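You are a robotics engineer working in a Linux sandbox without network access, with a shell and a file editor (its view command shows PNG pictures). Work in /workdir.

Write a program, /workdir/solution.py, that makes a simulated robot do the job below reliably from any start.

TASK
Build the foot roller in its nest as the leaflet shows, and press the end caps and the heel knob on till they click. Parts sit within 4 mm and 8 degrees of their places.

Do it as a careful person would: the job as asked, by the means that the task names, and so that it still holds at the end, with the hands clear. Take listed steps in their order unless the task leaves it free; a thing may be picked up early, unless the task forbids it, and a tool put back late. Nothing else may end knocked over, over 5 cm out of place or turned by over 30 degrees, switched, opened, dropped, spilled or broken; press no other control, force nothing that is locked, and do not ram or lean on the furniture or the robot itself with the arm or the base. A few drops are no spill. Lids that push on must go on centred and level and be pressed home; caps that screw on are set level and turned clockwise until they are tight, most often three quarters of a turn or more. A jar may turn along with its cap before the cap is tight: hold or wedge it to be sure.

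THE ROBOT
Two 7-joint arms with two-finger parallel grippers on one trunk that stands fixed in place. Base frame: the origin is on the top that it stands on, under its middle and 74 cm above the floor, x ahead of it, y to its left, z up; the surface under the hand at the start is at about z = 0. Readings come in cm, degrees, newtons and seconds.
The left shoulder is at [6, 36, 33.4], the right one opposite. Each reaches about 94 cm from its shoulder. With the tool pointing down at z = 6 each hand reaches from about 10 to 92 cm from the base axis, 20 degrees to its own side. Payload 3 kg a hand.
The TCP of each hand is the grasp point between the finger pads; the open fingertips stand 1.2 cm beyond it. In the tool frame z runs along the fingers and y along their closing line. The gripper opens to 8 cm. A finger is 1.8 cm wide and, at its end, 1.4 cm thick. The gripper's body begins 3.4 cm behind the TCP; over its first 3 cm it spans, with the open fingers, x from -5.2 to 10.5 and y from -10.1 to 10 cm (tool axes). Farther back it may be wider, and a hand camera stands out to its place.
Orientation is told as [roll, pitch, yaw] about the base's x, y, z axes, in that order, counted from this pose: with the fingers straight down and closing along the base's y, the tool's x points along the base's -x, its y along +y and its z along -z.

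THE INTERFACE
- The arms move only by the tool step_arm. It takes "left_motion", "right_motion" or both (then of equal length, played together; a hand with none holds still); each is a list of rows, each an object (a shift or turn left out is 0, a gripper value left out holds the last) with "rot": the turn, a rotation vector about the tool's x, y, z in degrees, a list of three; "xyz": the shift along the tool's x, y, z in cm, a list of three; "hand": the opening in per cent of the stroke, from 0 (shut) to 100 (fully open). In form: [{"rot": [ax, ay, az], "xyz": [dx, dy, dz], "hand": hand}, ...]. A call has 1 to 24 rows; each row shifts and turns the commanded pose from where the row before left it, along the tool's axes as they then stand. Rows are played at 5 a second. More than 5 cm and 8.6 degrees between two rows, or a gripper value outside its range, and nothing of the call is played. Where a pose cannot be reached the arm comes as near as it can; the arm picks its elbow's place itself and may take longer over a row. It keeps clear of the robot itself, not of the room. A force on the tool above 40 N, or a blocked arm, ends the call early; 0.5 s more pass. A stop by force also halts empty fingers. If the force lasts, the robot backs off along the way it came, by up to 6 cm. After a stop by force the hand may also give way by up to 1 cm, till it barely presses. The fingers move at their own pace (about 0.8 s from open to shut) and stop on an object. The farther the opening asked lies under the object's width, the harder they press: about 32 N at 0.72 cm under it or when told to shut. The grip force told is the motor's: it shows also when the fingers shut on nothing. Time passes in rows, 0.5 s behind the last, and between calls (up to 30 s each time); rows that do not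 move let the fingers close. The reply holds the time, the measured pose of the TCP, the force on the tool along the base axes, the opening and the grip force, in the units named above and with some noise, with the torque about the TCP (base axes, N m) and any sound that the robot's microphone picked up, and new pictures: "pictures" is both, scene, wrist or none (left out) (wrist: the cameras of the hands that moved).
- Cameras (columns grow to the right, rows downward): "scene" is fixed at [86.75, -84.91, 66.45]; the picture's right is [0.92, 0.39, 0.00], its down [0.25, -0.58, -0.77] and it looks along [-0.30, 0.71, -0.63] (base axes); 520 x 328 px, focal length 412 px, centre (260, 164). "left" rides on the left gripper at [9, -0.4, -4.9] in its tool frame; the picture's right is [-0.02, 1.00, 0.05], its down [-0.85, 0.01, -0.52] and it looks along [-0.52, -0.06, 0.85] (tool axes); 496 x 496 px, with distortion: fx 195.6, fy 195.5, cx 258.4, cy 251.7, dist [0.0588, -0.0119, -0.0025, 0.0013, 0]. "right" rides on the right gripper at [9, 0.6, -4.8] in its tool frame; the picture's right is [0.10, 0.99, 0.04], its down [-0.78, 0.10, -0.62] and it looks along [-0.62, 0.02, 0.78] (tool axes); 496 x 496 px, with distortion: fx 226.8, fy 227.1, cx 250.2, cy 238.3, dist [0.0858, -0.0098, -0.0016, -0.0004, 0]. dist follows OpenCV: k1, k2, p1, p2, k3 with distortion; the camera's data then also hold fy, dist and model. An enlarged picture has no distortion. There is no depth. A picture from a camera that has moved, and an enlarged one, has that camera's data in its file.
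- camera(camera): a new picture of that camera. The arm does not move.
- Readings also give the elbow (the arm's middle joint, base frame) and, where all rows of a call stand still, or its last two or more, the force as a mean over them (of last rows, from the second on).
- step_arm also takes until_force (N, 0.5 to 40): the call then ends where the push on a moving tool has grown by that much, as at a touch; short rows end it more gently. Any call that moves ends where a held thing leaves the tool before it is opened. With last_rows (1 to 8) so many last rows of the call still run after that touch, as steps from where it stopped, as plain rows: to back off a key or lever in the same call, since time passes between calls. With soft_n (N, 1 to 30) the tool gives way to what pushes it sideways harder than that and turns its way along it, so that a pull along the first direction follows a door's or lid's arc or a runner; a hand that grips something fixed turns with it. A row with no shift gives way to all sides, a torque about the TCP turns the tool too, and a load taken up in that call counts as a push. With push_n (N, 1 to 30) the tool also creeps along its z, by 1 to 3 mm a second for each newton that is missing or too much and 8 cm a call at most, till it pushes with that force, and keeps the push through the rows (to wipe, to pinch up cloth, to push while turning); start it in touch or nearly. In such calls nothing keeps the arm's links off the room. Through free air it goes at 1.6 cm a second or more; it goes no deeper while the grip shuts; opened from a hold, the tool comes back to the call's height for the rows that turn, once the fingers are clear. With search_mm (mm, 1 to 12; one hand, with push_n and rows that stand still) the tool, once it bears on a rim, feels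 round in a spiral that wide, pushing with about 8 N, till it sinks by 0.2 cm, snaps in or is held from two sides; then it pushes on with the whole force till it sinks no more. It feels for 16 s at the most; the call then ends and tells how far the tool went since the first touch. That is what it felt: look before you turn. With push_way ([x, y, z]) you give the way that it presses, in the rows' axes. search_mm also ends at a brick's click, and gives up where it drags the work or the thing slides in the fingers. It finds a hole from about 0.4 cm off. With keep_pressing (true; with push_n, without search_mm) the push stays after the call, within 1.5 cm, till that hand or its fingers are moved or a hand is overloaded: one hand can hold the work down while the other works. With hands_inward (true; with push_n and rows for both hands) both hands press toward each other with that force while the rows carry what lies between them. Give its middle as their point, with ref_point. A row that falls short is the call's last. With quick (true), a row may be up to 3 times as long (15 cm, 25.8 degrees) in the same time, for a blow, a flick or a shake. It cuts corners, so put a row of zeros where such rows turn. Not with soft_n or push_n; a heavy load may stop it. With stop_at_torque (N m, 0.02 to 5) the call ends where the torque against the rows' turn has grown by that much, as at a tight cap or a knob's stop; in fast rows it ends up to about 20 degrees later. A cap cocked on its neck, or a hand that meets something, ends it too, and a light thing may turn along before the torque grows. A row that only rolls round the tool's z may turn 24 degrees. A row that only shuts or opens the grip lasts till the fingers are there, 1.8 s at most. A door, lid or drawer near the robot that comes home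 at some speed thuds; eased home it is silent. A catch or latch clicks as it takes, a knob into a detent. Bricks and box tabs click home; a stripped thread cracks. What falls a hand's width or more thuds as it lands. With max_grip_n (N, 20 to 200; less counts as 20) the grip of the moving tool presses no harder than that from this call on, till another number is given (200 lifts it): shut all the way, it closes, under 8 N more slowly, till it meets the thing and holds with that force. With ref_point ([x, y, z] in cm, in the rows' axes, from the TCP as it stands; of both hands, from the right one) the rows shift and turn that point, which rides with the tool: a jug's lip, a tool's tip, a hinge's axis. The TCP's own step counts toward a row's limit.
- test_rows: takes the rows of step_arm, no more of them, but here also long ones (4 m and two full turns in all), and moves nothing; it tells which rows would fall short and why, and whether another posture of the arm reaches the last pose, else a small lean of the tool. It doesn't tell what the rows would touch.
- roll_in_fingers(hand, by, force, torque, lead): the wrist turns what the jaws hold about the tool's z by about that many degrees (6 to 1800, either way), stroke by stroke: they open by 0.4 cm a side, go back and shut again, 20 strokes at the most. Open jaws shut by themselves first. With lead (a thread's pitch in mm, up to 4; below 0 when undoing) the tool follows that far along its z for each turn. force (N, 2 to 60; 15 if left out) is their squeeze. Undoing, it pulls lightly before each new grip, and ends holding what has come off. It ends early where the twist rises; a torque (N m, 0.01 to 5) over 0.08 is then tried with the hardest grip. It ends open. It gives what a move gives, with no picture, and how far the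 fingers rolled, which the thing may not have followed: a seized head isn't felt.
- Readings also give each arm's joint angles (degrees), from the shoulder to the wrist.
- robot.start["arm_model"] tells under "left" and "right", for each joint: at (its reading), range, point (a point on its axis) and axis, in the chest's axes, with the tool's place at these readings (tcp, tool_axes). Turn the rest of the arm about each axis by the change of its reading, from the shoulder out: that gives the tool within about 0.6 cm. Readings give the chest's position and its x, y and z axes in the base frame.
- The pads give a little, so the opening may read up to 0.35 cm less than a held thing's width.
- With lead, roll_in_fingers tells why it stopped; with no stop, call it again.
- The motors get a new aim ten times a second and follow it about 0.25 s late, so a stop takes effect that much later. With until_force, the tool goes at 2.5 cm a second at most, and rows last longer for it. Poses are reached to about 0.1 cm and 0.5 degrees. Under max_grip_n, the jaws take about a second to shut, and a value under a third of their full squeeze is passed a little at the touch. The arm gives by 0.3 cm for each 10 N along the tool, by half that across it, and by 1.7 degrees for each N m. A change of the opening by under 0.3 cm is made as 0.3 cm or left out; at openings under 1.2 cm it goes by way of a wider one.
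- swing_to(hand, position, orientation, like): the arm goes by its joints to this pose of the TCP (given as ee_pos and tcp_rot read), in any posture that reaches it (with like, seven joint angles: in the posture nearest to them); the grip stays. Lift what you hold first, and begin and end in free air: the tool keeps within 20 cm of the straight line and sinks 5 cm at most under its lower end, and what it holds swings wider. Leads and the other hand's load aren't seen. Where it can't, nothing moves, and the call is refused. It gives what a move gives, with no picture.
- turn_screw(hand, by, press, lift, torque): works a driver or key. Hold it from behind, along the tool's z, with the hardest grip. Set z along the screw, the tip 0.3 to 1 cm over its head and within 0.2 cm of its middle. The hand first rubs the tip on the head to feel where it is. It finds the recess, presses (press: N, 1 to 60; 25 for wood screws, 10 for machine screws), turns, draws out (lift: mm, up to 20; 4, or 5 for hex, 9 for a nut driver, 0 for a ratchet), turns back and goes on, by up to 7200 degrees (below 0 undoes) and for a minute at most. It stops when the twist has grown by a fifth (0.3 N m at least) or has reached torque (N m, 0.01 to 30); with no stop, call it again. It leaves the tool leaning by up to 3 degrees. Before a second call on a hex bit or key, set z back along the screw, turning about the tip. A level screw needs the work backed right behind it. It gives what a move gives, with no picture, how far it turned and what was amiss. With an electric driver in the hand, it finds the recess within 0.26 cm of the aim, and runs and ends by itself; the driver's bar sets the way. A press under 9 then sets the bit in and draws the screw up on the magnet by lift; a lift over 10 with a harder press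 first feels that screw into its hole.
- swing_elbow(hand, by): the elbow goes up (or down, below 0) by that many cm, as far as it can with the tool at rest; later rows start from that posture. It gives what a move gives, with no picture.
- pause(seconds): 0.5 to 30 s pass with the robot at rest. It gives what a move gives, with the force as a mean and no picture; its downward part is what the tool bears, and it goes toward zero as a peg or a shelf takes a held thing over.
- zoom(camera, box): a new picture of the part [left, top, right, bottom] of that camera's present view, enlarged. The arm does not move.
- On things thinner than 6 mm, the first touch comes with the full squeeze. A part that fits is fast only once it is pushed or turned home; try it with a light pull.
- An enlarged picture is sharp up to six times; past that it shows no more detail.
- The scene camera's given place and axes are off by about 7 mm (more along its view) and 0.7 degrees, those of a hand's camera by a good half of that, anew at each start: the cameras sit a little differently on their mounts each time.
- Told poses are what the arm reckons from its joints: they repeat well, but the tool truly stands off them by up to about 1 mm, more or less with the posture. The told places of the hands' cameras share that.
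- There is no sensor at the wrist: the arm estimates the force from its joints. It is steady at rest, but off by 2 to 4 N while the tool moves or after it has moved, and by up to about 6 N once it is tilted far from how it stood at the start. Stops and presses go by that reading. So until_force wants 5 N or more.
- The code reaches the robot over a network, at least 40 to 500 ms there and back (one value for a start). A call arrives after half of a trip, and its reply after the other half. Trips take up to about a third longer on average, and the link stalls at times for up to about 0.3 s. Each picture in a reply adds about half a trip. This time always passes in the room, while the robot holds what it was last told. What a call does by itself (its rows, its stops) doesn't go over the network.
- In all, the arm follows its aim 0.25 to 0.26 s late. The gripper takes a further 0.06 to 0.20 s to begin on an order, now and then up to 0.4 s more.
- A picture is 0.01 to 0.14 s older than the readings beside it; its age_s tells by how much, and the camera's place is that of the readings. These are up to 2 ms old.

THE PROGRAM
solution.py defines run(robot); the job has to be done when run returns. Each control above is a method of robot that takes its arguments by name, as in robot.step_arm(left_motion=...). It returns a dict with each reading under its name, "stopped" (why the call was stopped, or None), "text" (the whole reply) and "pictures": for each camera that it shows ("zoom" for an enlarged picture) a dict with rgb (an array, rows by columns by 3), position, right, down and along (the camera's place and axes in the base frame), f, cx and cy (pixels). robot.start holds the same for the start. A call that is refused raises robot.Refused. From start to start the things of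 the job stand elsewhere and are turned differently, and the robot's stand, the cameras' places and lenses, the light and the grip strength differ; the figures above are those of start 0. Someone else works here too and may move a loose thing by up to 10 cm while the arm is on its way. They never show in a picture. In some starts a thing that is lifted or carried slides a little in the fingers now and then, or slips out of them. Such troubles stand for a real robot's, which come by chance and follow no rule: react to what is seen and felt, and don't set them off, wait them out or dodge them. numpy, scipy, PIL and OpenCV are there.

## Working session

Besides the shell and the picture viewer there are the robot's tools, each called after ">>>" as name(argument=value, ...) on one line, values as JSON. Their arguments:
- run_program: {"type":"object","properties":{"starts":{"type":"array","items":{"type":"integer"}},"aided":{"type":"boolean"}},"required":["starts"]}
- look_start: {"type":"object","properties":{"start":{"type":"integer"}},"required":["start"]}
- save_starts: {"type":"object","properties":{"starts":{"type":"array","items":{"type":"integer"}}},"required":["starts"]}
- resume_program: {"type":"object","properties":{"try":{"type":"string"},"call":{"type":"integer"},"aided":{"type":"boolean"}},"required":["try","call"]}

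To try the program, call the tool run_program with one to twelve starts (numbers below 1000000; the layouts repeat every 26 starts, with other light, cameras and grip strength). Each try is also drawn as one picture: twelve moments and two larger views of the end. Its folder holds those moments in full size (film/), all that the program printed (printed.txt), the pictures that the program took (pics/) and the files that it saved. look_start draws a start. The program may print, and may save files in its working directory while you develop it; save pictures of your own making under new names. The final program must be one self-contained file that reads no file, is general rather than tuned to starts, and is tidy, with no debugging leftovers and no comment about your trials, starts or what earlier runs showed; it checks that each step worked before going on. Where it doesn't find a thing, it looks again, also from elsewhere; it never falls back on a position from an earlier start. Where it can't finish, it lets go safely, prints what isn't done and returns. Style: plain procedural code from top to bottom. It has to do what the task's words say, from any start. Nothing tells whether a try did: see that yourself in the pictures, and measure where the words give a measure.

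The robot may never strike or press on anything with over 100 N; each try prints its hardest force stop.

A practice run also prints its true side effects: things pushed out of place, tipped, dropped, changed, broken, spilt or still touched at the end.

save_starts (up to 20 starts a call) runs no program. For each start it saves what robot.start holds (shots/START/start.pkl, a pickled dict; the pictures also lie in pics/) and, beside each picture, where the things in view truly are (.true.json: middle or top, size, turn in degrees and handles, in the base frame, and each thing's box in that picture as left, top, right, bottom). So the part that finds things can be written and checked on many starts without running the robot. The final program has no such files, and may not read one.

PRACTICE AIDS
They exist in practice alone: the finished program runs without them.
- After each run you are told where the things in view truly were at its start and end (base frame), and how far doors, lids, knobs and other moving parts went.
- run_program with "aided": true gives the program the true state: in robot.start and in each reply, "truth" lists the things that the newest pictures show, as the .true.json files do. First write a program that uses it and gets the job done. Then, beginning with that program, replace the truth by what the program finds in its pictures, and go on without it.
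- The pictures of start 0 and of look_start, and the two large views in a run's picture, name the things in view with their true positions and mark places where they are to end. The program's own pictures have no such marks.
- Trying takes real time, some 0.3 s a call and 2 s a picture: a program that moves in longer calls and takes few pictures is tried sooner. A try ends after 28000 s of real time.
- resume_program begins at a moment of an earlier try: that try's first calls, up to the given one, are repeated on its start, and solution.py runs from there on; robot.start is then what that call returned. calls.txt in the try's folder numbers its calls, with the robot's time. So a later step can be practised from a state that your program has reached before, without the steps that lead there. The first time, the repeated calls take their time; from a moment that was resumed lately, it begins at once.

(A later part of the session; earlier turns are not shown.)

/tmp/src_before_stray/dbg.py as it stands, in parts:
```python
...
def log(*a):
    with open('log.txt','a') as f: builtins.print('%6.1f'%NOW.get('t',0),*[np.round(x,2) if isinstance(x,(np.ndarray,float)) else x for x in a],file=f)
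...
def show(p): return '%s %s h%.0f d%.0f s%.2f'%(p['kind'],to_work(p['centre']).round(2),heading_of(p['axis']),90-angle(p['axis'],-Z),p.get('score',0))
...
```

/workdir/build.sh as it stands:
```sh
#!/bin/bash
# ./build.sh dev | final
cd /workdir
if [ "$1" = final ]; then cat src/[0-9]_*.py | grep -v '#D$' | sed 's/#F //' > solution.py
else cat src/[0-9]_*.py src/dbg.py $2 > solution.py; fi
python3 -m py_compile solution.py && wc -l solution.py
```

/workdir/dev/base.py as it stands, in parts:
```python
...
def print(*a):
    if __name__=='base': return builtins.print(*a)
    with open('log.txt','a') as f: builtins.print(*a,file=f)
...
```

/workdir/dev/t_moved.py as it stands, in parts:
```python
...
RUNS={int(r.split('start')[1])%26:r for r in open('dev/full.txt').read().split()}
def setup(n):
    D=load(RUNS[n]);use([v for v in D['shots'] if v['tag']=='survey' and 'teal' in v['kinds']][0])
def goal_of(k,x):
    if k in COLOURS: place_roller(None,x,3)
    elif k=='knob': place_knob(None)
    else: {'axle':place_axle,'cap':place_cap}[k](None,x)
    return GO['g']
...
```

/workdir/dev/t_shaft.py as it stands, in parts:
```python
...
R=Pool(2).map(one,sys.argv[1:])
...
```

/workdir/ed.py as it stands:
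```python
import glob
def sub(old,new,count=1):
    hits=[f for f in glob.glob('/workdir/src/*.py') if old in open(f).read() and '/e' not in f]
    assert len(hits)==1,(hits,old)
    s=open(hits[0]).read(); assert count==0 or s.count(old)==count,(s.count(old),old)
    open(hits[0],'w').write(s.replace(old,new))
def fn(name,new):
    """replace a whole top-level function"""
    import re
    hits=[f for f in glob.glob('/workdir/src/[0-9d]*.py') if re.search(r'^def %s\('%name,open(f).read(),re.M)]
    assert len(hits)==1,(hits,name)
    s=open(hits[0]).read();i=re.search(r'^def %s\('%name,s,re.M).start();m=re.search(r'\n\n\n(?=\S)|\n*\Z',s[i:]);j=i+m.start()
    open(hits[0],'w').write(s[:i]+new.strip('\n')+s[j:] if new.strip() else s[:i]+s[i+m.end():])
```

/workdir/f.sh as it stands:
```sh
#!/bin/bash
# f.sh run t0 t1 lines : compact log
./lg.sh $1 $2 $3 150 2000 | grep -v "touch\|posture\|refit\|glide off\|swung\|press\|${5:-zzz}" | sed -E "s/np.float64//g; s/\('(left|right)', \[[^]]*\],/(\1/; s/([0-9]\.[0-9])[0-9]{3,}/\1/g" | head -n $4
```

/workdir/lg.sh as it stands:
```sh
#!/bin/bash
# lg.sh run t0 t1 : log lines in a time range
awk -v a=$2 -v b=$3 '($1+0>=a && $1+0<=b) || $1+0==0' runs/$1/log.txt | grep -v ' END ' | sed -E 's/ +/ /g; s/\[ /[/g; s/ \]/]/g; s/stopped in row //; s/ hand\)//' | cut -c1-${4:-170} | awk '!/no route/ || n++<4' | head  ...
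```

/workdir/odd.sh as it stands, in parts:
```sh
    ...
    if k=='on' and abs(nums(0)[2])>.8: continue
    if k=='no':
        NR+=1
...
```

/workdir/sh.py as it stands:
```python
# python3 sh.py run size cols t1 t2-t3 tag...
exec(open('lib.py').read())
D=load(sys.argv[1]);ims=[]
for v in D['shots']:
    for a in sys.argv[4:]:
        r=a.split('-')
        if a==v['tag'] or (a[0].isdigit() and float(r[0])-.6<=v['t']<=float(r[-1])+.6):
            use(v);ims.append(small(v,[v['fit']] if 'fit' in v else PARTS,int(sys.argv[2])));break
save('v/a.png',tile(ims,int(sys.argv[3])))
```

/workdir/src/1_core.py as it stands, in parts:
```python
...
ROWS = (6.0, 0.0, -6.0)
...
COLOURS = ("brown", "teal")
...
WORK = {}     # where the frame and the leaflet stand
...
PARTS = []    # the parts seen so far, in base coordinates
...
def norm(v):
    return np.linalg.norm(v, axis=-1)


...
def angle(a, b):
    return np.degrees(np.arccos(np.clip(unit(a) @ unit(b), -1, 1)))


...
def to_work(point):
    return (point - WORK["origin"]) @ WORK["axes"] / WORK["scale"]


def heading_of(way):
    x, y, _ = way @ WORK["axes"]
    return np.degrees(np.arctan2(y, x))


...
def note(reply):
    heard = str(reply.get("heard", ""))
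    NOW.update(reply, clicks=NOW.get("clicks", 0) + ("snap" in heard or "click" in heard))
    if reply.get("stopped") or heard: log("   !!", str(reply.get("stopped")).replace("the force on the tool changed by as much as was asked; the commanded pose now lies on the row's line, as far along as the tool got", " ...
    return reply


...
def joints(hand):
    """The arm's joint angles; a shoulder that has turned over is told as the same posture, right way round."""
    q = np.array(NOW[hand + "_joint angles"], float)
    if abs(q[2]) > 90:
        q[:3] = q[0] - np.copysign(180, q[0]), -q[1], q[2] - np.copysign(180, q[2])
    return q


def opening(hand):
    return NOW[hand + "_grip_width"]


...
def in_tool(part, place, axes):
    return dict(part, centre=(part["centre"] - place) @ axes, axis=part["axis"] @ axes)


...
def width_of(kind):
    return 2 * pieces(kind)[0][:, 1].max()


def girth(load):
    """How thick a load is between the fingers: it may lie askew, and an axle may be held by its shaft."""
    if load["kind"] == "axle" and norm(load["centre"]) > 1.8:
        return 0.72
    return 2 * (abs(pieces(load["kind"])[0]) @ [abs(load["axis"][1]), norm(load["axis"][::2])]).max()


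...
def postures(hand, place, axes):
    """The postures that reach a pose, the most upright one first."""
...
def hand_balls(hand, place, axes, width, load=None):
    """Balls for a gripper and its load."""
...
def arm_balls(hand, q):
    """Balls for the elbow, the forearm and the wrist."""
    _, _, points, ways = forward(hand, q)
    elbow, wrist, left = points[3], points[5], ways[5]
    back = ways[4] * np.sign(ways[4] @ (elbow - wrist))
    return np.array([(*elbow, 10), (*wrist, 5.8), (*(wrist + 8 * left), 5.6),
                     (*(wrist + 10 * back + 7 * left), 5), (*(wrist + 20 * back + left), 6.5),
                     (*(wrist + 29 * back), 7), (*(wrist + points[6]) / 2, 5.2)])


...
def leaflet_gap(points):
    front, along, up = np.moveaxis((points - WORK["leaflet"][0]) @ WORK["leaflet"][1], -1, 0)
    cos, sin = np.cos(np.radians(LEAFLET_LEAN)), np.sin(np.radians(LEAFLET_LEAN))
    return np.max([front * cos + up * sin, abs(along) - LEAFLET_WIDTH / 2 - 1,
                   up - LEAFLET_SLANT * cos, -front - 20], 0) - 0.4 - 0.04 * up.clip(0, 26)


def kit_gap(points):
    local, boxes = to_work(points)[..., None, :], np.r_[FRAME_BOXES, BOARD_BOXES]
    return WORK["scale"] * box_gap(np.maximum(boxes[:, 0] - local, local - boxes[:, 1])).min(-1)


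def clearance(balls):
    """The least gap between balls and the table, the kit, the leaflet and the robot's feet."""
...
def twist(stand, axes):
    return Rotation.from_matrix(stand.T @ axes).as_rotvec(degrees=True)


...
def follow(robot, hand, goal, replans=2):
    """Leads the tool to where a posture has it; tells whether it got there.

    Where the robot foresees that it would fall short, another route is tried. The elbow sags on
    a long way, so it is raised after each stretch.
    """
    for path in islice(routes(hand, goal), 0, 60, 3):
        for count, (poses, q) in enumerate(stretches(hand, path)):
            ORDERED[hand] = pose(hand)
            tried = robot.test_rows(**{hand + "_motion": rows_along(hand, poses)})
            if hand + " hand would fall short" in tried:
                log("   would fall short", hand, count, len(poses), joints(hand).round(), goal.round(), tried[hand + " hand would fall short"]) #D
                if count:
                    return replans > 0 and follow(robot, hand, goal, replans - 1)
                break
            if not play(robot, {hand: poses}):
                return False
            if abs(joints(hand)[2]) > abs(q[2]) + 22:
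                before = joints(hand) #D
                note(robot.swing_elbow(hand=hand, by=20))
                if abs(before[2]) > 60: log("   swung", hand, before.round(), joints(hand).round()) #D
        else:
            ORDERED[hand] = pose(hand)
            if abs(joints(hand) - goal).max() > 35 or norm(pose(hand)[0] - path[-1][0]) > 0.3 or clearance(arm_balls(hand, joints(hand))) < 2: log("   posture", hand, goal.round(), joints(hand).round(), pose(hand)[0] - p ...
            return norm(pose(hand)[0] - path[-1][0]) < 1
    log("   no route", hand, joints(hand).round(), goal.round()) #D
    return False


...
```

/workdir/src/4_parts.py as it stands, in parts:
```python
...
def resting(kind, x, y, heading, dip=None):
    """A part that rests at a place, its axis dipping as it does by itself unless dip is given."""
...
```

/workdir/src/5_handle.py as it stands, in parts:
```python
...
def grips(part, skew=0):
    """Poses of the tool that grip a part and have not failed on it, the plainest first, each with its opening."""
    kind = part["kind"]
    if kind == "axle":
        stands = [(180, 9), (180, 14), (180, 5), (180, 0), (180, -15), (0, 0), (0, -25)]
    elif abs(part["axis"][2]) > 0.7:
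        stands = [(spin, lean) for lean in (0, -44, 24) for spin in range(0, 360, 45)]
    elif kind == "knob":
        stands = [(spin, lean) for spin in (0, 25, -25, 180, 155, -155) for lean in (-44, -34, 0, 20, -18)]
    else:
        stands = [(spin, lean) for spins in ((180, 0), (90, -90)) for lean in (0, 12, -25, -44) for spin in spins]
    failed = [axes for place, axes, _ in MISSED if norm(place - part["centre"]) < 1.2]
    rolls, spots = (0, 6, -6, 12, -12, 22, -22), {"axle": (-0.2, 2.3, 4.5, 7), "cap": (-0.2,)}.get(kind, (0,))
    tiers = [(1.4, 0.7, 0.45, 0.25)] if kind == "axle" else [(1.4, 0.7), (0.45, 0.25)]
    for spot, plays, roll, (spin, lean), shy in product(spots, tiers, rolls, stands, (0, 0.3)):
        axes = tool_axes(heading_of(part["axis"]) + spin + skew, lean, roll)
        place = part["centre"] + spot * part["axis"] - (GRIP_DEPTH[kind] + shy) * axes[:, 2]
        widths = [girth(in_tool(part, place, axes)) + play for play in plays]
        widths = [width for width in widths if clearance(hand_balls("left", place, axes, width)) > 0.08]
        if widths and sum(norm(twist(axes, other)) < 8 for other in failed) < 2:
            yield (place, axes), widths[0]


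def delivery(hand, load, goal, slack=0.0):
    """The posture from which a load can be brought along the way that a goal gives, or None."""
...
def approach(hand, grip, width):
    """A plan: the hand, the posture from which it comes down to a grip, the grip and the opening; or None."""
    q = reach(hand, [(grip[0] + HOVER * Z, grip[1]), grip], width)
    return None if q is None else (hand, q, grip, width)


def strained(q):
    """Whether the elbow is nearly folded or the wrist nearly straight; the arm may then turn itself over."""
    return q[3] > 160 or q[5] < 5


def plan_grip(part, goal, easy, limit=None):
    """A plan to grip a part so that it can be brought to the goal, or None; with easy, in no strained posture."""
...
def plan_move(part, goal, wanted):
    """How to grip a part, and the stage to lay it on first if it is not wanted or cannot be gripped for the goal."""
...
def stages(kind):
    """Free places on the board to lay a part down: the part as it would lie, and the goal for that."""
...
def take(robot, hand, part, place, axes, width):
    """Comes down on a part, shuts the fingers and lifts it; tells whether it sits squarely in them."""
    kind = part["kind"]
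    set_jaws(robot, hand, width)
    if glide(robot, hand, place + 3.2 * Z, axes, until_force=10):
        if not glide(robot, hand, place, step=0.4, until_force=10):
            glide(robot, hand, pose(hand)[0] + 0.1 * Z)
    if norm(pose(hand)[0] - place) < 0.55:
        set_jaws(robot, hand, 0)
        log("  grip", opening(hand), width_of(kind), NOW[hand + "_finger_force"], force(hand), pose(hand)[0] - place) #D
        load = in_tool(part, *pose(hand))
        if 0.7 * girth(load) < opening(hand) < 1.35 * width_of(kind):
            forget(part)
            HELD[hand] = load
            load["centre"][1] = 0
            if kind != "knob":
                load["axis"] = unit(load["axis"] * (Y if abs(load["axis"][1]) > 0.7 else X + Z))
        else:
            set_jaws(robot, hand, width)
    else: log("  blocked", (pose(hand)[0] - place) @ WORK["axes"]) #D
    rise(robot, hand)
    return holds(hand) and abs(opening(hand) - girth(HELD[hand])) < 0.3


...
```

```bash
cd /workdir && cat > /tmp/t.py <<'EOF'
__name__='x'
exec(open('dev/t_moved.py').read())
for n,k,x,y,h in [(9,'cap',5.17,45.09,9),(9,'cap',8,43,224),(11,'cap',12,42,100)]:
    setup(n);PARTS[:]=[p for p in PARTS if p['kind'] in COLOURS];m=resting(k,x,y,h)
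    G=list(grips(m));P=list(filter(None,(approach('left',*g) for g in G)));print(len(P),[p[1].round() for p in P[:1]])
    g=goal_of(k,0)
    for lying,st in islice(stages(k),0,30,5):
        print('  ',show(lying),plan_grip(lying,g,True,60) is not None,sum(delivery('left',in_tool(m,*p[2]),st) is not None for p in P))
    break
EOF
python3 /tmp/t.py | sed 's/np.float64//g; s/array//g; s/  */ /g'; sed -n '/^def plan_relay/,/^def next_move/p' src/5_handle.py
```

```text
0 []
 cap [ 2. 15. 1.09] h90 d0 s0.00 True 0
 cap [ 2. 22. 1.09] h90 d0 s0.00 True 0
 cap [-2. 28. 1.09] h90 d0 s0.00 False 0
 cap [ 2. -14. 1.09] h90 d0 s0.00 True 0
 cap [ -9. -14. 1.09] h90 d0 s0.00 True 0
 cap [ -4. -26. 1.09] h90 d0 s0.00 False 0
def plan_relay(part, goal, wanted):
    """How to grip a part and where to lay it down, so that it is out of the goal's way and can be gripped for it."""
    for skew in (0, 20, -20, 40, -40):
        plans = sorted(filter(None, (approach(hand, *grip) for grip, hand in product(grips(part, skew), HANDS))),
                       key=lambda plan: strained(plan[1]))
        if plans:
            break
    for easy, (lying, stage) in product((True, False), stages(part["kind"])):
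        if plans and not in_the_way(lying, goal) and (not wanted or plan_grip(lying, goal, easy, 60)):
            for plan in plans:
                if delivery(plan[0], in_tool(part, *plan[2]), stage) is not None:
                    return plan, stage
    return None, None


def plan_move(part, goal, wanted):
    """How to grip a part, and the stage to lay it on first if it is not wanted or cannot be gripped for the goal."""
    forget(part)
    plan, stage = wanted and (plan_grip(part, goal, misses(part) < 1.5) or plan_grip(part, goal, False)), None
    if not plan:
        plan, stage = plan_relay(part, goal, wanted)
    PARTS.append(part)
    return plan, stage


def next_move(kind, goal):
```

```bash
cd /workdir && cat > /tmp/t.py <<'EOF'
__name__='x'
exec(open('dev/t_moved.py').read())
for n,k,x,y,h in [(9,'cap',5.17,45.09,9),(9,'cap',8,43,224),(11,'cap',12,42,100),(9,'cap',6.2,35.4,-90)]:
    setup(n);PARTS[:]=[p for p in PARTS if p['kind'] in COLOURS];m=resting(k,x,y,h);R=[]
    for skew in(0,20,-20,40,-40):
      for (p,a),w in grips(m,skew):
        for q in postures('left',p,a)[:1]:
            b=arm_balls('left',q);g=leaflet_gap(b[:,:3])-b[:,3];R.append((g.min(),g.argmin(),b[g.argmin()],(b[g.argmin(),:3]-WORK['leaflet'][0])@WORK['leaflet'][1],q.round(),a[2,2]))
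    print(max(R,key=lambda r:r[0]))
EOF
python3 /tmp/t.py | sed 's/np.float64//g; s/np.int64//g; s/array//g; s/  */ /g; s/\(\.[0-9][0-9]\)[0-9]*/\1/g'
```

```text
((-1.39), (0), ([37.35, 27.28, 30.39, 10. ]), ([-6.54, 6.25, 30.39]), ([ 17., 81., -6., 51., -16., 5., -154.]), (-0.71))
((-2.76), (0), ([36.34, 25.67, 27.03, 10. ]), ([-6.12, 4.41, 27.03]), ([ 22., 87., -12., 38., -24., 16., -124.]), (-0.71))
((0.68), (0), ([37.66, 27.97, 33.41, 10. ]), ([-5.93, 13.78, 33.41]), ([ 16., 75., -7., 53., -54., 32., -80.]), (-0.71))
((4.71), (0), ([33.8 , 19.18, 36.89, 10. ]), ([-3.32, -1.98, 36.89]), ([ 36., 70., -21., 77., 3., -6., -153.]), (-0.71))
```

```bash
cd /workdir && cat > /tmp/e.py <<'EOF'
from ed import *
sub('''    return np.array([(*elbow, 10), (*wrist, 5.8), (*(wrist + 8 * left), 5.6),
                     (*(wrist + 10 * back + 7 * left), 5), (*(wrist + 20 * back + left), 6.5),
                     (*(wrist + 29 * back), 7), (*(wrist + points[6]) / 2, 5.2)])''','''    return np.array([(*(elbow + 4.5 * ways[3]), 7), (*(elbow - 4.5 * ways[3]), 7), (*(wrist + 29 * back), 7),
                     (*(wrist + 20 * back + left), 6.5), (*(wrist + 10 * back + 7 * left), 5),
                     (*(wrist + 8 * left), 5.6), (*wrist, 5.8), (*(wrist + points[6]) / 2, 5.2)])''')
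sub('''            if abs(joints(hand)[2]) > abs(q[2]) + 22:
                before = joints(hand) #D
                note(robot.swing_elbow(hand=hand, by=20))
                if abs(before[2]) > 60: log("   swung", hand, before.round(), joints(hand).round()) #D
''','''            for sag in (22, 45):
                if abs(joints(hand)[2]) > abs(q[2]) + sag:
                    before = joints(hand) #D
                    note(robot.swing_elbow(hand=hand, by=20))
                    if abs(before[2]) > 50: log("   swung", hand, before.round(), joints(hand).round()) #D
''')
EOF
PYTHONPATH=. python3 /tmp/e.py; cat > dev/t_nom.py <<'EOF'
__name__='x'
exec(open('dev/t_moved.py').read())
__name__='__main__'
def nom(n):
    setup(n);out='%d yaw %.0f'%(n,-heading_of(X))
    for p in list(PARTS):
        k=p['kind'];t=time.process_time();plan,stage=plan_move(p,goal_of(k,ROWS[len(out)%3]),True);t=time.process_time()-t
        if k in COLOURS and plan and not stage and plan[0]=='right' and plan[2][1][2,2]<-.99: continue
        out+=' %s%s:%s'%(k[0],to_work(p['centre'])[:2].round().astype(int) if not plan else '',plan and plan[0][0]+'%d'%angle(plan[2][1][:,2],-Z)+('STR' if strained(plan[1]) else ''))+('S' if stage else '')+(' %.0fs'%t if t>10 else '')
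    return out
for r in Pool(2).map(nom,sorted(RUNS)): print(r)
for n,k,x,y,h in [(9,'cap',5.17,45.09,9),(9,'cap',8,43,224),(11,'cap',12,42,100)]:
    setup(n);PARTS[:]=[p for p in PARTS if p['kind'] in COLOURS];m=resting(k,x,y,h);PARTS.append(m);print(plan_move(m,goal_of(k,0),True)[0] is not None)
EOF
time python3 dev/t_nom.py
```

```text
0 yaw 2 a:l9 a:l9 a:l9 k:l44 c:r0 c:r0 c:l0S
1 yaw 1 a:l9 a:l10 a:l9 k:l44 c:r0 c:r0 c:r0
2 yaw 55 a:l9 a:l9 a:l9 k:r20S 16s c:r0 c:r0 c:r0 t:r12
3 yaw 41 a:l14 a:l9 a:l9 k:r44 c:r0 c:r0 c:r0
4 yaw 32 a:l9 a:l9 a:l9 k:r0S 17s c:r0 c:r0 c:r0
5 yaw 4 a:l9 a:l9 a:l9 k:l44 c:r13 c:r0 c:l0S
6 yaw -2 a:l14 a:l9 a:l9 k:l44 c:l0S c:r12 c:r0
7 yaw -44 a:l9 a:l9 a:l9 k:l44STR c:l0S c:l0S c:l0S b:r12 b:r12 b:l0 b:l0 b:l0 b:l0 t:l0 t:r12 t:l0 t:l0 t:r12 t:l0
8 yaw 4 a:l9 a:l9 a:l9 k:l44 c:r13 c:r0 c:r0 b:r0S
9 yaw -57 a:l9 a:l9 a:l9 k:l44 c:l25S c:l0S c:l0S b:l0 b:l0 b:l0S 21s b:l0S 22s b:l24S 14s b:l0 t:l0 t:r12 t:l0 t:l0 t:l0 t:l0
10 yaw 51 a:l9 a:l15 a:l9 k:r20S 13s c:r0 c:r0 c:r0
11 yaw -40 a:l9 a:l9 a:l9 k:l34 c:l0S c:l0S c:l0S b:l0 b:r12 b:r12 b:l0 t:r12 t:l0 t:l0
12 yaw 38 a:l9 a:l9 a:l9 k:r44 c:r0 c:r6 c:r0
14 yaw 4 a:l9 a:l9 a:l9 k:l44 c:r0 c:r0 c:r0
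False
False
True
real	3m39.092s
user	6m51.144s
sys	0m0.568s
```

```bash
cd /workdir && python3 /tmp/t.py | sed 's/np.float64//g; s/np.int64//g; s/array//g; s/  */ /g; s/\(\.[0-9][0-9]\)[0-9]*/\1/g'
```

```text
((0.90), (0), ([37.83, 28.24, 29.59, 7. ]), ([-6.88, 7.28, 29.59]), ([ 27., 87., -24., 38., -21., 29., -110.]), (-0.71))
((-0.81), (0), ([37.93, 29.78, 27.95, 7. ]), ([-7.9 , 8.44, 27.95]), ([ 22., 87., -12., 38., -24., 16., -124.]), (-0.71))
((1.66), (0), ([38.76, 32.3 , 33.93, 7. ]), ([-8.6 , 17.36, 33.93]), ([ 16., 75., -7., 53., -54., 32., -80.]), (-0.71))
((7.48), (0), ([35.86, 22.89, 38.39, 7. ]), ([-4.49, 2.09, 38.39]), ([ 36., 70., -21., 77., 3., -6., -153.]), (-0.71))
```

```bash
cd /workdir && ./f.sh 037_start87 1100 1330 40 "END\|review\|back\|slipped\|snap" | cut -c1-120; python3 sh.py 037_start87 248 5 1120-1135 1240-1300
```

```text
1121.2 survey left ('knob', 'cap') (-4, 39) [('knob', 1), ('cap', 3)]
1121.2 fetch cap [6.11 35.46 1.08] h-90 d-1 s0.93 (left [-0.0, 0.42, -0.91], 3.54) [2. 15. 1.19] 4.4
1131.1 close left cap [6.18 35.48 1.1] h-90 d0 s0.98 err [-0.06 0.08 0.03 0.02 90.]
1137.5 grip 2.61 2.14 42.4 [4.1 0.1 0.] [0.04 0.03 -0.07]
1148.4 inspect cap 0.89 [-0.07 -0. 0.17] [-0.3 -0. 0.6] guess err [0.39 0.06 -0.31 29.92 85.] 2.04
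1155.9 let go cap [2.09 15.08 1.44] h90 d0 s0.89
1157.7 fetch cap [2.09 15.08 1.44] h90 d0 s0.89 (right [0.0, 0.0, -1.0], 3.54) None 0.72
1179.0 close right cap [2.14 15.11 1.11] h88 d-0 s0.99 err [0.08 -0.1 0.03 -0.01 90.]
1185.5 grip 2.07 2.14 42.9 [-0.8 0. -0.2] [-0.01 0.08 0.01]
1192.8 inspect cap 0.86 [-0.1 0.01 -0.11] [0. -0. -0.] guess err [0.38 -0.04 -0.01 0.93 90.] 2.04
1228.8 let go cap [6.12 -8.51 2.98] h90 d-0 s0.86
1276.2 survey left ('knob', 'cap') (-4, 39) [('knob', 1), ('cap', 2)]
1276.2 fetch cap [4.31 33.62 1.08] h-45 d-0 s0.93 (left [0.15, 0.15, -0.98], 3.54) [2. 15. 1.19] 4.44
1291.0 close left cap [4.32 33.49 1.1] h-45 d0 s0.99 err None
1297.2 grip 2.13 2.14 43.4 [0.3 2.5 0.9] [0.01 0. -0.01]
1312.0 inspect cap 0.96 [-0.17 0.01 0.21] [-0. -0. 0.] guess err None 2.13
1319.0 let go cap [1.95 15.03 1.01] h90 d0 s0.96
1320.5 fetch cap [1.95 15.03 1.01] h90 d0 s0.96 (right [0.0, 0.0, -1.0], 3.54) None 0.69
```

View /workdir/v/a.png

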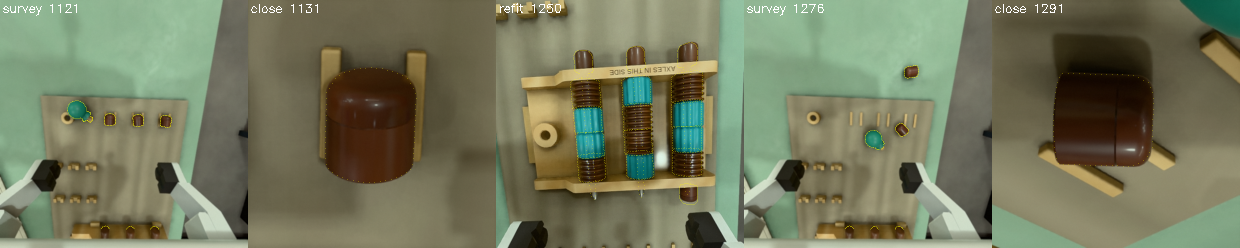

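```bash
cd /workdir && cat > /tmp/e.py <<'EOF'
from ed import *
sub('''        widths = [girth(in_tool(part, place, axes)) + play for play in plays]
        widths = [width for width in widths if clearance(hand_balls("left", place, axes, width)) > 0.08]
        if widths and sum(norm(twist(axes, other)) < 8 for other in failed) < 2:
            yield (place, axes), widths[0]
''','''        shut = girth(in_tool(part, place, axes))
        widths = [shut + play for play in plays if clearance(hand_balls("left", place, axes, shut + play)) > 0.08]
        fingers = hand_balls("left", place, axes, shut)
        if widths and (kit_gap(fingers[:, :3]) - fingers[:, 3]).min() > 0.15:
            if sum(norm(twist(axes, other)) < 8 for other in failed) < 2:
                yield (place, axes), widths[0]
''')
sub('''< opening(hand) < 1.35 * width_of(kind):''','''< opening(hand) < girth(load) + 0.3:''')
EOF
PYTHONPATH=. python3 /tmp/e.py; sed -i '/^for n,k,x,y,h in/,$d' dev/t_nom.py; sed -i "s/('STR' if strained(plan\[1\]) else '')/('STR' if strained(plan[1]) else '')+('^' if in_tool(p,*plan[2])['centre'][2]>GRIP_DEPTH[k]+.15 else '')/" dev/t_nom.py; python3 dev/t_nom.py; ./build.sh dev
```

```text
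0 yaw 2 a:l9 a:l9 a:l9 k:l44 c:r0 c:r0 c:l0S
1 yaw 1 a:l9 a:l10^ a:l9 k:l44 c:r0 c:r0 c:r0
2 yaw 55 a:l9 a:l9 a:l9 k:r20S 16s c:r0 c:r0 c:r0^ t:r12
3 yaw 41 a:l14^ a:l9 a:l9 k:r44 c:r0 c:r0 c:r0
4 yaw 32 a:l9 a:l9 a:l9 k:r0S 18s c:r0 c:r0 c:r0
5 yaw 4 a:l9 a:l9 a:l9 k:l44 c:r13^ c:r0 c:l0^S
6 yaw -2 a:l14 a:l9 a:l9 k:l44 c:l0S c:r12^ c:r0
7 yaw -44 a:l9 a:l9 a:l9 k:l44STR^ c:l0S c:l0S c:l0S b:r12 b:r12^ b:l0 b:l0 b:l0 b:l0 t:l0 t:r12^ t:l0 t:l0 t:r12 t:l0
8 yaw 4 a:l9 a:l9 a:l9 k:l44^ c:r13 c:r0 c:r0 b:r0S
9 yaw -57 a:l9 a:l9 a:l9 k:l44 c:l25^S c:l0S c:l0S b:l0 b:l0 b:l0S 23s b:l0S 23s b:l24^S 15s b:l0 t:l0 t:r12 t:l0 t:l0 t:l0 t:l0
10 yaw 51 a:l9 a:l15 a:l9 k:r20S 14s c:r0 c:r0 c:r0
11 yaw -40 a:l9 a:l9 a:l9 k:l34 c:l0S c:l0S c:l0S b:l0 b:r12 b:r12^ b:l0 t:r12 t:l0 t:l0
12 yaw 38 a:l9 a:l9 a:l9 k:r44 c:r0 c:r6^ c:r0
14 yaw 4 a:l9 a:l9 a:l9 k:l44 c:r0 c:r0 c:r0
1838 solution.py
```

>>> run_program(starts=[13,15,16,17,18,19])

```text
start 13: the program ran to its end; ended at 1614 s after 818 calls; force stops 0; side effects: none; picture: runs/041_start13/film.png
truly, at the start (base frame, cm): ribbed brown roller middle [59.1, -42.1, 1.8], turned -170.0 degrees; fluted teal roller middle [58.3, -37.6, 1.8], turned -170.0 degrees; fluted teal roller middle [63.6, -29.5, 1.8], turned 10.0 degrees; ribbed brown roller middle [51.5, -37.6, 1.8], turned -170.0 degrees; roller axle middle [47.8, 8.8, 1.3], turned -170.0 degrees; fluted teal roller middle [71.2, -34.0, 1.8], turned 10.0 degrees; ribbed brown roller middle [64.6, -35.2, 1.8], turned 10.0 degrees; ribbed brown roller middle [56.9, -30.7, 1.8], turned 10.0 degrees; fluted teal roller middle [72.0, -38.3, 1.8], turned -171.0 degrees; roller axle middle [44.0, 8.1, 1.3], turned -170.0 degrees; ribbed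 brown roller middle [65.5, -39.5, 1.8], turned -170.0 degrees; fluted teal roller middle [52.3, -43.3, 1.8], turned 11.0 degrees; fluted teal roller middle [70.4, -28.3, 1.8], turned -170.0 degrees; ribbed brown roller middle [50.3, -31.9, 1.8], turned 12.0 degrees; roller axle middle [40.2, 7.4, 1.3], turned -170.0 degrees; axle end cap middle [60.6, 25.8, 1.1], turned 16.0 degrees
truly, at the end (base frame, cm): ribbed brown roller middle [55.6, -15.4, 2.8], turned 10.0 degrees; fluted teal roller middle [61.4, -14.3, 2.8], turned -170.0 degrees; fluted teal roller middle [66.8, -10.5, 2.8], turned -170.0 degrees; ribbed brown roller middle [60.9, -11.5, 2.8], turned -170.0 degrees; roller axle middle [66.5, -8.6, 2.9], turned 10.0 degrees; fluted teal roller middle [59.9, -5.8, 2.8], turned -170.0 degrees; ribbed brown roller middle [67.3, -13.3, 2.8], turned -170.0 degrees; ribbed brown roller middle [65.8, -4.8, 2.8], turned -170.0 degrees; fluted teal roller middle [54.6, -9.7, 2.8], turned 10.0 degrees; roller axle middle [60.6, -9.6, 2.9], turned 10.0 degrees; ribbed brown roller middle [54.1, -6.8, 2.8], turned 10.0 degrees; fluted teal roller middle [55.1, -12.5, 2.8], turned -170.0 degrees; fluted teal roller middle [66.3, -7.6, 2.8], turned 10.0 degrees; ribbed brown roller middle [60.4, -8.6, 2.8], turned 10.0 degrees; roller axle middle [54.7, -10.6, 2.9], turned 10.0 degrees; axle end cap middle [68.0, -17.0, 2.9], turned -170.0 degrees
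The foot roller is built.

start 15: the program ran to its end; ended at 1352 s after 777 calls; force stops 1, the hardest at 40 N; side effects: none; picture: runs/041_start15/film.png
truly, at the start (base frame, cm): ribbed brown roller middle [56.3, -50.8, 2.2], turned 0.0 degrees; fluted teal roller middle [43.7, -45.1, 2.2], turned -5.0 degrees; fluted teal roller middle [43.2, -50.7, 2.2], turned -5.0 degrees; ribbed brown roller middle [50.6, -40.2, 2.2], turned -5.0 degrees; roller axle middle [45.6, -0.6, 1.7], turned 175.0 degrees; fluted teal roller middle [49.7, -51.2, 2.2], turned -5.0 degrees; ribbed brown roller middle [37.4, -44.6, 2.2], turned 175.0 degrees; ribbed brown roller middle [44.2, -39.6, 2.2], turned -5.0 degrees; fluted teal roller middle [57.3, -39.6, 2.2], turned 178.0 degrees; roller axle middle [41.9, -0.3, 1.7], turned 175.0 degrees; ribbed brown roller middle [37.9, -39.1, 2.2], turned 175.0 degrees; fluted teal roller middle [36.7, -50.1, 2.2], turned -5.0 degrees; fluted teal roller middle [50.3, -45.7, 2.2], turned 175.0 degrees; ribbed brown roller middle [56.8, -46.3, 2.2], turned 175.0 degrees; roller axle middle [38.2, 0.0, 1.7], turned 175.0 degrees; axle end cap middle [60.9, 14.4, 1.5], turned -6.0 degrees
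truly, at the end (base frame, cm): ribbed brown roller middle [46.7, -25.1, 3.2], turned 175.0 degrees; fluted teal roller middle [53.2, -17.2, 3.2], turned 175.0 degrees; fluted teal roller middle [47.2, -19.5, 3.2], turned 175.0 degrees; ribbed brown roller middle [58.9, -17.7, 3.2], turned 175.0 degrees; roller axle middle [58.6, -21.5, 3.3], turned -5.0 degrees; fluted teal roller middle [52.5, -25.6, 3.2], turned 175.0 degrees; ribbed brown roller middle [47.5, -16.8, 3.2], turned 175.0 degrees; ribbed brown roller middle [58.2, -26.1, 3.2], turned 175.0 degrees; fluted teal roller middle [58.7, -20.5, 3.2], turned -5.0 degrees; roller axle middle [52.9, -21.0, 3.3], turned -5.0 degrees; ribbed brown roller middle [53.0, -20.0, 3.2], turned 175.0 degrees; fluted teal roller middle [47.0, -22.3, 3.2], turned 175.0 degrees; fluted teal roller middle [58.4, -23.3, 3.2], turned 175.0 degrees; ribbed brown roller middle [52.7, -22.8, 3.2], turned -5.0 degrees; roller axle middle [47.1, -20.5, 3.3], turned -5.0 degrees; axle end cap middle [46.4, -28.7, 3.3], turned 175.0 degrees
The foot roller is built.

start 16: the program ran to its end; ended at 1581 s after 880 calls; force stops 0; side effects: none; picture: runs/041_start16/film.png
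truly, at the start (base frame, cm): ribbed brown roller middle [35.7, -19.1, 1.8], turned -47.0 degrees; fluted teal roller middle [31.5, -23.2, 1.8], turned 133.0 degrees; fluted teal roller middle [40.0, -15.0, 1.8], turned -47.0 degrees; ribbed brown roller middle [40.4, -24.2, 1.8], turned -44.0 degrees; roller axle middle [64.3, 19.7, 1.3], turned 133.0 degrees; fluted teal roller middle [45.8, -19.2, 1.8], turned 136.0 degrees; ribbed brown roller middle [26.3, -8.9, 1.8], turned -47.0 degrees; ribbed brown roller middle [37.2, -8.5, 1.8], turned -70.0 degrees; fluted teal roller middle [30.6, -4.9, 1.8], turned -47.0 degrees; roller axle middle [61.7, 22.6, 1.3], turned 133.0 degrees; ribbed brown roller middle [31.0, -14.0, 1.8], turned -47.0 degrees; fluted teal roller middle [22.9, -12.2, 1.8], turned 137.0 degrees; fluted teal roller middle [36.1, -28.2, 1.8], turned -47.0 degrees; ribbed brown roller middle [26.6, -18.0, 1.8], turned -47.0 degrees; roller axle middle [59.0, 25.5, 1.3], turned 133.0 degrees; axle end cap middle [85.7, 20.9, 1.1], turned -35.0 degrees
truly, at the end (base frame, cm): ribbed brown roller middle [56.3, -0.7, 2.9], turned -47.0 degrees; fluted teal roller middle [52.0, -4.7, 2.9], turned -47.0 degrees; fluted teal roller middle [58.2, -7.3, 2.9], turned 133.0 degrees; ribbed brown roller middle [56.1, -9.3, 2.9], turned -47.0 degrees; roller axle middle [59.7, -5.9, 2.9], turned -47.0 degrees; fluted teal roller middle [60.4, -5.3, 2.9], turned -47.0 degrees; ribbed brown roller middle [54.3, 5.8, 2.9], turned -47.0 degrees; ribbed brown roller middle [62.6, -3.2, 2.9], turned -47.0 degrees; fluted teal roller middle [58.5, 1.3, 2.9], turned 133.0 degrees; roller axle middle [55.6, -1.4, 2.9], turned -47.0 degrees; ribbed brown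 roller middle [54.1, -2.7, 2.9], turned -47.0 degrees; fluted teal roller middle [52.1, 3.8, 2.9], turned 133.0 degrees; fluted teal roller middle [50.0, 1.7, 2.9], turned 133.0 degrees; ribbed brown roller middle [47.8, -0.3, 2.9], turned 133.0 degrees; roller axle middle [51.4, 3.1, 2.9], turned -47.0 degrees; axle end cap middle [45.0, -2.9, 2.9], turned 133.0 degrees
The foot roller is built.

start 17: the program ran to its end; ended at 1438 s after 827 calls; force stops 0; side effects: none; picture: runs/041_start17/film.png
truly, at the start (base frame, cm): ribbed brown roller middle [54.4, -36.4, 2.0], turned -165.0 degrees; fluted teal roller middle [71.9, -26.0, 2.0], turned 15.0 degrees; fluted teal roller middle [57.9, -23.8, 2.0], turned -165.0 degrees; ribbed brown roller middle [74.0, -33.6, 2.1], turned -159.0 degrees; roller axle middle [45.7, 13.8, 1.6], turned -165.0 degrees; fluted teal roller middle [66.9, -33.1, 2.0], turned 14.0 degrees; ribbed brown roller middle [65.5, -27.7, 2.0], turned 15.0 degrees; ribbed brown roller middle [53.1, -31.8, 2.1], turned -170.0 degrees; fluted teal roller middle [51.3, -25.6, 2.0], turned 15.0 degrees; roller axle middle [42.1, 12.8, 1.6], turned -165.0 degrees; ribbed brown roller middle [59.2, -29.3, 2.0], turned 12.0 degrees; fluted teal roller middle [70.0, -18.3, 2.1], turned -7.0 degrees; fluted teal roller middle [64.1, -22.2, 2.0], turned 15.0 degrees; ribbed brown roller middle [60.6, -34.8, 2.0], turned 15.0 degrees; roller axle middle [38.5, 11.9, 1.6], turned -165.0 degrees; axle end cap middle [56.7, 31.3, 1.4], turned -175.0 degrees
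truly, at the end (base frame, cm): ribbed brown roller middle [52.9, -1.0, 3.1], turned -165.0 degrees; fluted teal roller middle [53.7, -3.8, 3.1], turned -165.0 degrees; fluted teal roller middle [58.6, 0.6, 3.1], turned 15.0 degrees; ribbed brown roller middle [55.1, -9.2, 3.1], turned 15.0 degrees; roller axle middle [65.2, -1.7, 3.1], turned 15.0 degrees; fluted teal roller middle [54.4, -6.5, 3.1], turned -165.0 degrees; ribbed brown roller middle [64.2, 2.0, 3.1], turned -165.0 degrees; ribbed brown roller middle [59.3, -2.2, 3.1], turned -165.0 degrees; fluted teal roller middle [60.7, -7.6, 3.1], turned -165.0 degrees; roller axle middle [59.5, -3.1, 3.1], turned 15.0 degrees; ribbed brown roller middle [66.4, -6.2, 3.1], turned -165.0 degrees; fluted teal roller middle [64.9, -0.8, 3.1], turned -165.0 degrees; fluted teal roller middle [65.7, -3.5, 3.1], turned -165.0 degrees; ribbed brown roller middle [60.0, -4.9, 3.1], turned -165.0 degrees; roller axle middle [53.9, -4.7, 3.1], turned 15.0 degrees; axle end cap middle [67.3, -9.8, 3.1], turned -165.0 degrees
The foot roller is built.

start 18: the program ran to its end; ended at 1613 s after 920 calls; force stops 0; side effects: none; picture: runs/041_start18/film.png
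truly, at the start (base frame, cm): ribbed brown roller middle [65.2, -42.9, 2.2], turned 3.0 degrees; fluted teal roller middle [52.1, -45.9, 2.2], turned 8.0 degrees; fluted teal roller middle [63.7, -32.8, 2.2], turned 8.0 degrees; ribbed brown roller middle [70.3, -31.9, 2.2], turned 8.0 degrees; roller axle middle [49.7, 5.5, 1.7], turned -172.0 degrees; fluted teal roller middle [71.9, -43.2, 2.2], turned 8.0 degrees; ribbed brown roller middle [50.5, -34.6, 2.2], turned 8.0 degrees; ribbed brown roller middle [51.4, -40.3, 2.2], turned 10.0 degrees; fluted teal roller middle [58.7, -45.0, 2.2], turned 8.0 degrees; roller axle middle [45.9, 5.0, 1.7], turned -172.0 degrees; ribbed brown roller middle [57.9, -39.4, 2.2], turned 8.0 degrees; fluted teal roller middle [64.5, -38.5, 2.2], turned 8.0 degrees; fluted teal roller middle [56.9, -32.0, 2.2], turned 13.0 degrees; ribbed brown roller middle [71.1, -37.5, 2.2], turned 8.0 degrees; roller axle middle [42.2, 4.5, 1.7], turned -172.0 degrees; axle end cap middle [63.1, 20.7, 1.5], turned 12.0 degrees
truly, at the end (base frame, cm): ribbed brown roller middle [56.4, -18.7, 3.2], turned 8.0 degrees; fluted teal roller middle [56.0, -15.9, 3.2], turned -172.0 degrees; fluted teal roller middle [67.3, -11.4, 3.2], turned -172.0 degrees; ribbed brown roller middle [66.9, -8.5, 3.2], turned -172.0 degrees; roller axle middle [67.4, -12.3, 3.3], turned 8.0 degrees; fluted teal roller middle [62.2, -17.9, 3.2], turned 8.0 degrees; ribbed brown roller middle [61.4, -12.2, 3.2], turned -172.0 degrees; ribbed brown roller middle [55.2, -10.2, 3.2], turned 8.0 degrees; fluted teal roller middle [55.6, -13.0, 3.2], turned -172.0 degrees; roller axle middle [61.6, -13.2, 3.3], turned 8.0 degrees; ribbed brown roller middle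 [61.8, -15.1, 3.2], turned -172.0 degrees; fluted teal roller middle [61.0, -9.4, 3.2], turned -172.0 degrees; fluted teal roller middle [67.6, -14.2, 3.2], turned -172.0 degrees; ribbed brown roller middle [68.0, -17.0, 3.2], turned -172.0 degrees; roller axle middle [55.7, -14.0, 3.3], turned 8.0 degrees; axle end cap middle [68.5, -20.7, 3.3], turned -172.0 degrees
The foot roller is built.

start 19: the program ran to its end; ended at 1445 s after 836 calls; force stops 1, the hardest at 40 N; side effects: none; picture: runs/041_start19/film.png
truly, at the start (base frame, cm): ribbed brown roller middle [64.0, -22.4, 1.7], turned 13.0 degrees; fluted teal roller middle [59.4, -30.6, 1.7], turned 15.0 degrees; fluted teal roller middle [72.1, -27.3, 1.8], turned 17.0 degrees; ribbed brown roller middle [67.3, -34.3, 1.8], turned -165.0 degrees; roller axle middle [46.2, 12.3, 1.3], turned -165.0 degrees; fluted teal roller middle [70.8, -21.8, 1.8], turned -165.0 degrees; ribbed brown roller middle [65.7, -29.0, 1.7], turned 15.0 degrees; ribbed brown roller middle [53.3, -33.1, 1.8], turned -161.0 degrees; fluted teal roller middle [51.4, -25.5, 1.8], turned 9.0 degrees; roller axle middle [42.7, 10.8, 1.3], turned -166.0 degrees; ribbed brown roller middle [73.4, -32.7, 1.7], turned 15.0 degrees; fluted teal roller middle [54.5, -37.7, 1.8], turned 19.0 degrees; fluted teal roller middle [57.8, -24.7, 1.7], turned 15.0 degrees; ribbed brown roller middle [60.8, -36.0, 1.7], turned 15.0 degrees; roller axle middle [38.9, 10.4, 1.3], turned -165.0 degrees; axle end cap middle [57.1, 29.7, 1.1], turned -165.0 degrees
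truly, at the end (base frame, cm): ribbed brown roller middle [64.5, 0.4, 2.8], turned -165.0 degrees; fluted teal roller middle [54.0, -5.2, 2.8], turned 15.0 degrees; fluted teal roller middle [61.1, -9.2, 2.8], turned -165.0 degrees; ribbed brown roller middle [60.3, -6.4, 2.8], turned 15.0 degrees; roller axle middle [65.5, -3.2, 2.8], turned 15.0 degrees; fluted teal roller middle [65.2, -2.3, 2.8], turned 15.0 degrees; ribbed brown roller middle [66.7, -7.7, 2.8], turned -165.0 degrees; ribbed brown roller middle [59.6, -3.7, 2.8], turned -165.0 degrees; fluted teal roller middle [58.9, -1.0, 2.8], turned 15.0 degrees; roller axle middle [59.9, -4.7, 2.8], turned 15.0 degrees; ribbed brown roller middle [55.4, -10.6, 2.8], turned -165.0 degrees; fluted teal roller middle [54.7, -7.9, 2.8], turned 15.0 degrees; fluted teal roller middle [65.9, -5.0, 2.8], turned -165.0 degrees; ribbed brown roller middle [53.3, -2.5, 2.8], turned -165.0 degrees; roller axle middle [54.3, -6.1, 2.8], turned -165.0 degrees; axle end cap middle [67.6, -11.2, 2.8], turned -165.0 degrees
The foot roller is built.
```

```bash
cd /workdir; sed -i "s/    if k=='no':/    if k in('no','would'):/" odd.sh; ./odd.sh $(cd runs; ls -d 041*) | cut -c1-140
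```

```text
== 041_start13 snaps 4 grips 20 closes 20 lowered 13 pushed 3 surveys 12 F 34.9
429.9 inspect axle 0.96 [0.36 -0.01 -0.12] [-0.3 0. -2.6] guess err None 1.99
432.0 tip 0 [-0.06 -0. -0.28] -0.0 err None
433.7 tip 5 [0. 0. 1.28] 0.0 err None
436.2 tip -5 [-0.03 0. -1.27] -0.0 err None
657.9 lowered -4.37 [0.08 -4.41 6.19] [0.7 -0.2 2.2]
733.1 tip 0 [0.24 -0. -0.34] -0.0 err None
734.8 tip 5 [0.18 0. 1.04] 0.0 err None
736.6 tip -5 [0.54 0. -1.18] -0.0 err None
1030.6 tip 0 [0.09 0. -1.3 ] 0.04 err None
1032.1 tip 5 [0.03 0. 1.28] 0.0 err None
1033.8 tip -5 [-0.03 -0. -1.3 ] -0.0 err None
1129.2 swung left [7. -45. -51. 148. -36. 69. -15.] [-32. -29. -17. 150. -10. 59. -37.]
== 041_start15 snaps 4 grips 19 closes 19 lowered 12 pushed 3 surveys 12 F 36.0
707.6 inspect brown 0.3 [0.05 0.01 -0.04] [0.3 -0. 1.2] guess err None 3.22
794.1 !! stopped in row 13 (right hand): the force on the tool passed its limit at 40 N (the readings are from after the stop); the commande
844.7 swung right [-21. -46. -52. 147. -37. 70. -14.] [-54. -31. -24. 150. -14. 59. -34.]
887.6 tip 0 [-0.03 0. -1.18] -0.0 err None
888.5 tip 5 [-0.27 -0. 0.17] 0.0 err None
889.6 tip -5 [-0.45 0. -1.3 ] -0.0 err None
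== 041_start16 snaps 4 grips 23 closes 24 lowered 13 pushed 3 surveys 12 F 42.5
74.6 swung right [-21. 41. 52. 110. -10. 50. -189.] [6. 29. 22. 110. 18. 51. -207.]
122.3 swung right [4. -55. -57. 146. -45. 77. -8.] [-41. -30. -19. 150. -11. 59. -36.]
572.1 lowered -4.37 [0.1 -4.35 6.09] [1.4 -1.5 1.6]
== 041_start17 snaps 4 grips 21 closes 21 lowered 12 pushed 3 surveys 12 F 43.6
378.1 inspect axle 0.63 [-0.23 0.01 0.13] [2.3 -0. 9.1] guess err None 1.94
636.8 inspect axle 0.7 [-0.16 0.01 0.1 ] [1.9 -0. 8.1] guess err None 1.94
893.7 inspect axle 0.61 [-0.28 0.03 0.2 ] [2. 0. 8.2] guess err None 1.94
1166.4 on rim [0.05 -0.79 0. ]
== 041_start18 snaps 4 grips 24 closes 24 lowered 12 pushed 3 surveys 23 F 25.7
375.1 tip 0 [0.09 -0. -1.06] 0.42 err None
552.5 !! stopped in row 6 (right hand): the held thing left the tool; the commanded pose is now the measured one
554.0 !! stopped in row 6 (right hand): the held thing left the tool; the commanded pose is now the measured one
554.0 LOST right teal [6.18 -31.53 7.27]
708.7 !! stopped in row 13 (right hand): the held thing left the tool; the commanded pose is now the measured one
710.2 !! stopped in row 13 (right hand): the held thing left the tool; the commanded pose is now the measured one
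710.2 LOST right brown [-11.99 -18.12 8.42]
824.2 inspect teal 0.87 [-0.1 -0.01 0.54] [0.1 0. 3.6] guess err None 3.26
1017.1 swung left [12. -46. -52. 148. -37. 70. -14.] [-20. -31. -25. 150. -14. 59. -33.]
1060.7 on rim [-0.01 -0.68 -0.03]
1450.2 inspect knob 0.93 [-0.18 -0. 0.15] [11.9 -0.2 -10.5] guess err None 3.43
1455.0 inspect knob 0.92 [-0.08 -0.04 0.1 ] [7.2 0.2 -10.6] guess err None 3.43
== 041_start19 snaps 4 grips 21 closes 23 lowered 12 pushed 3 surveys 12 F 33.5
375.9 inspect axle 0.56 [-0.48 -0.01 0.41] [2.8 0. 10.8] guess err None 1.93
426.6 !! stopped in row 1 (right hand): the force on the tool passed its limit at 40 N (the readings are from after the stop); the commanded
627.7 inspect axle 0.54 [-0.5 -0.03 0.44] [3.3 0. 12.2] guess err None 1.93
```

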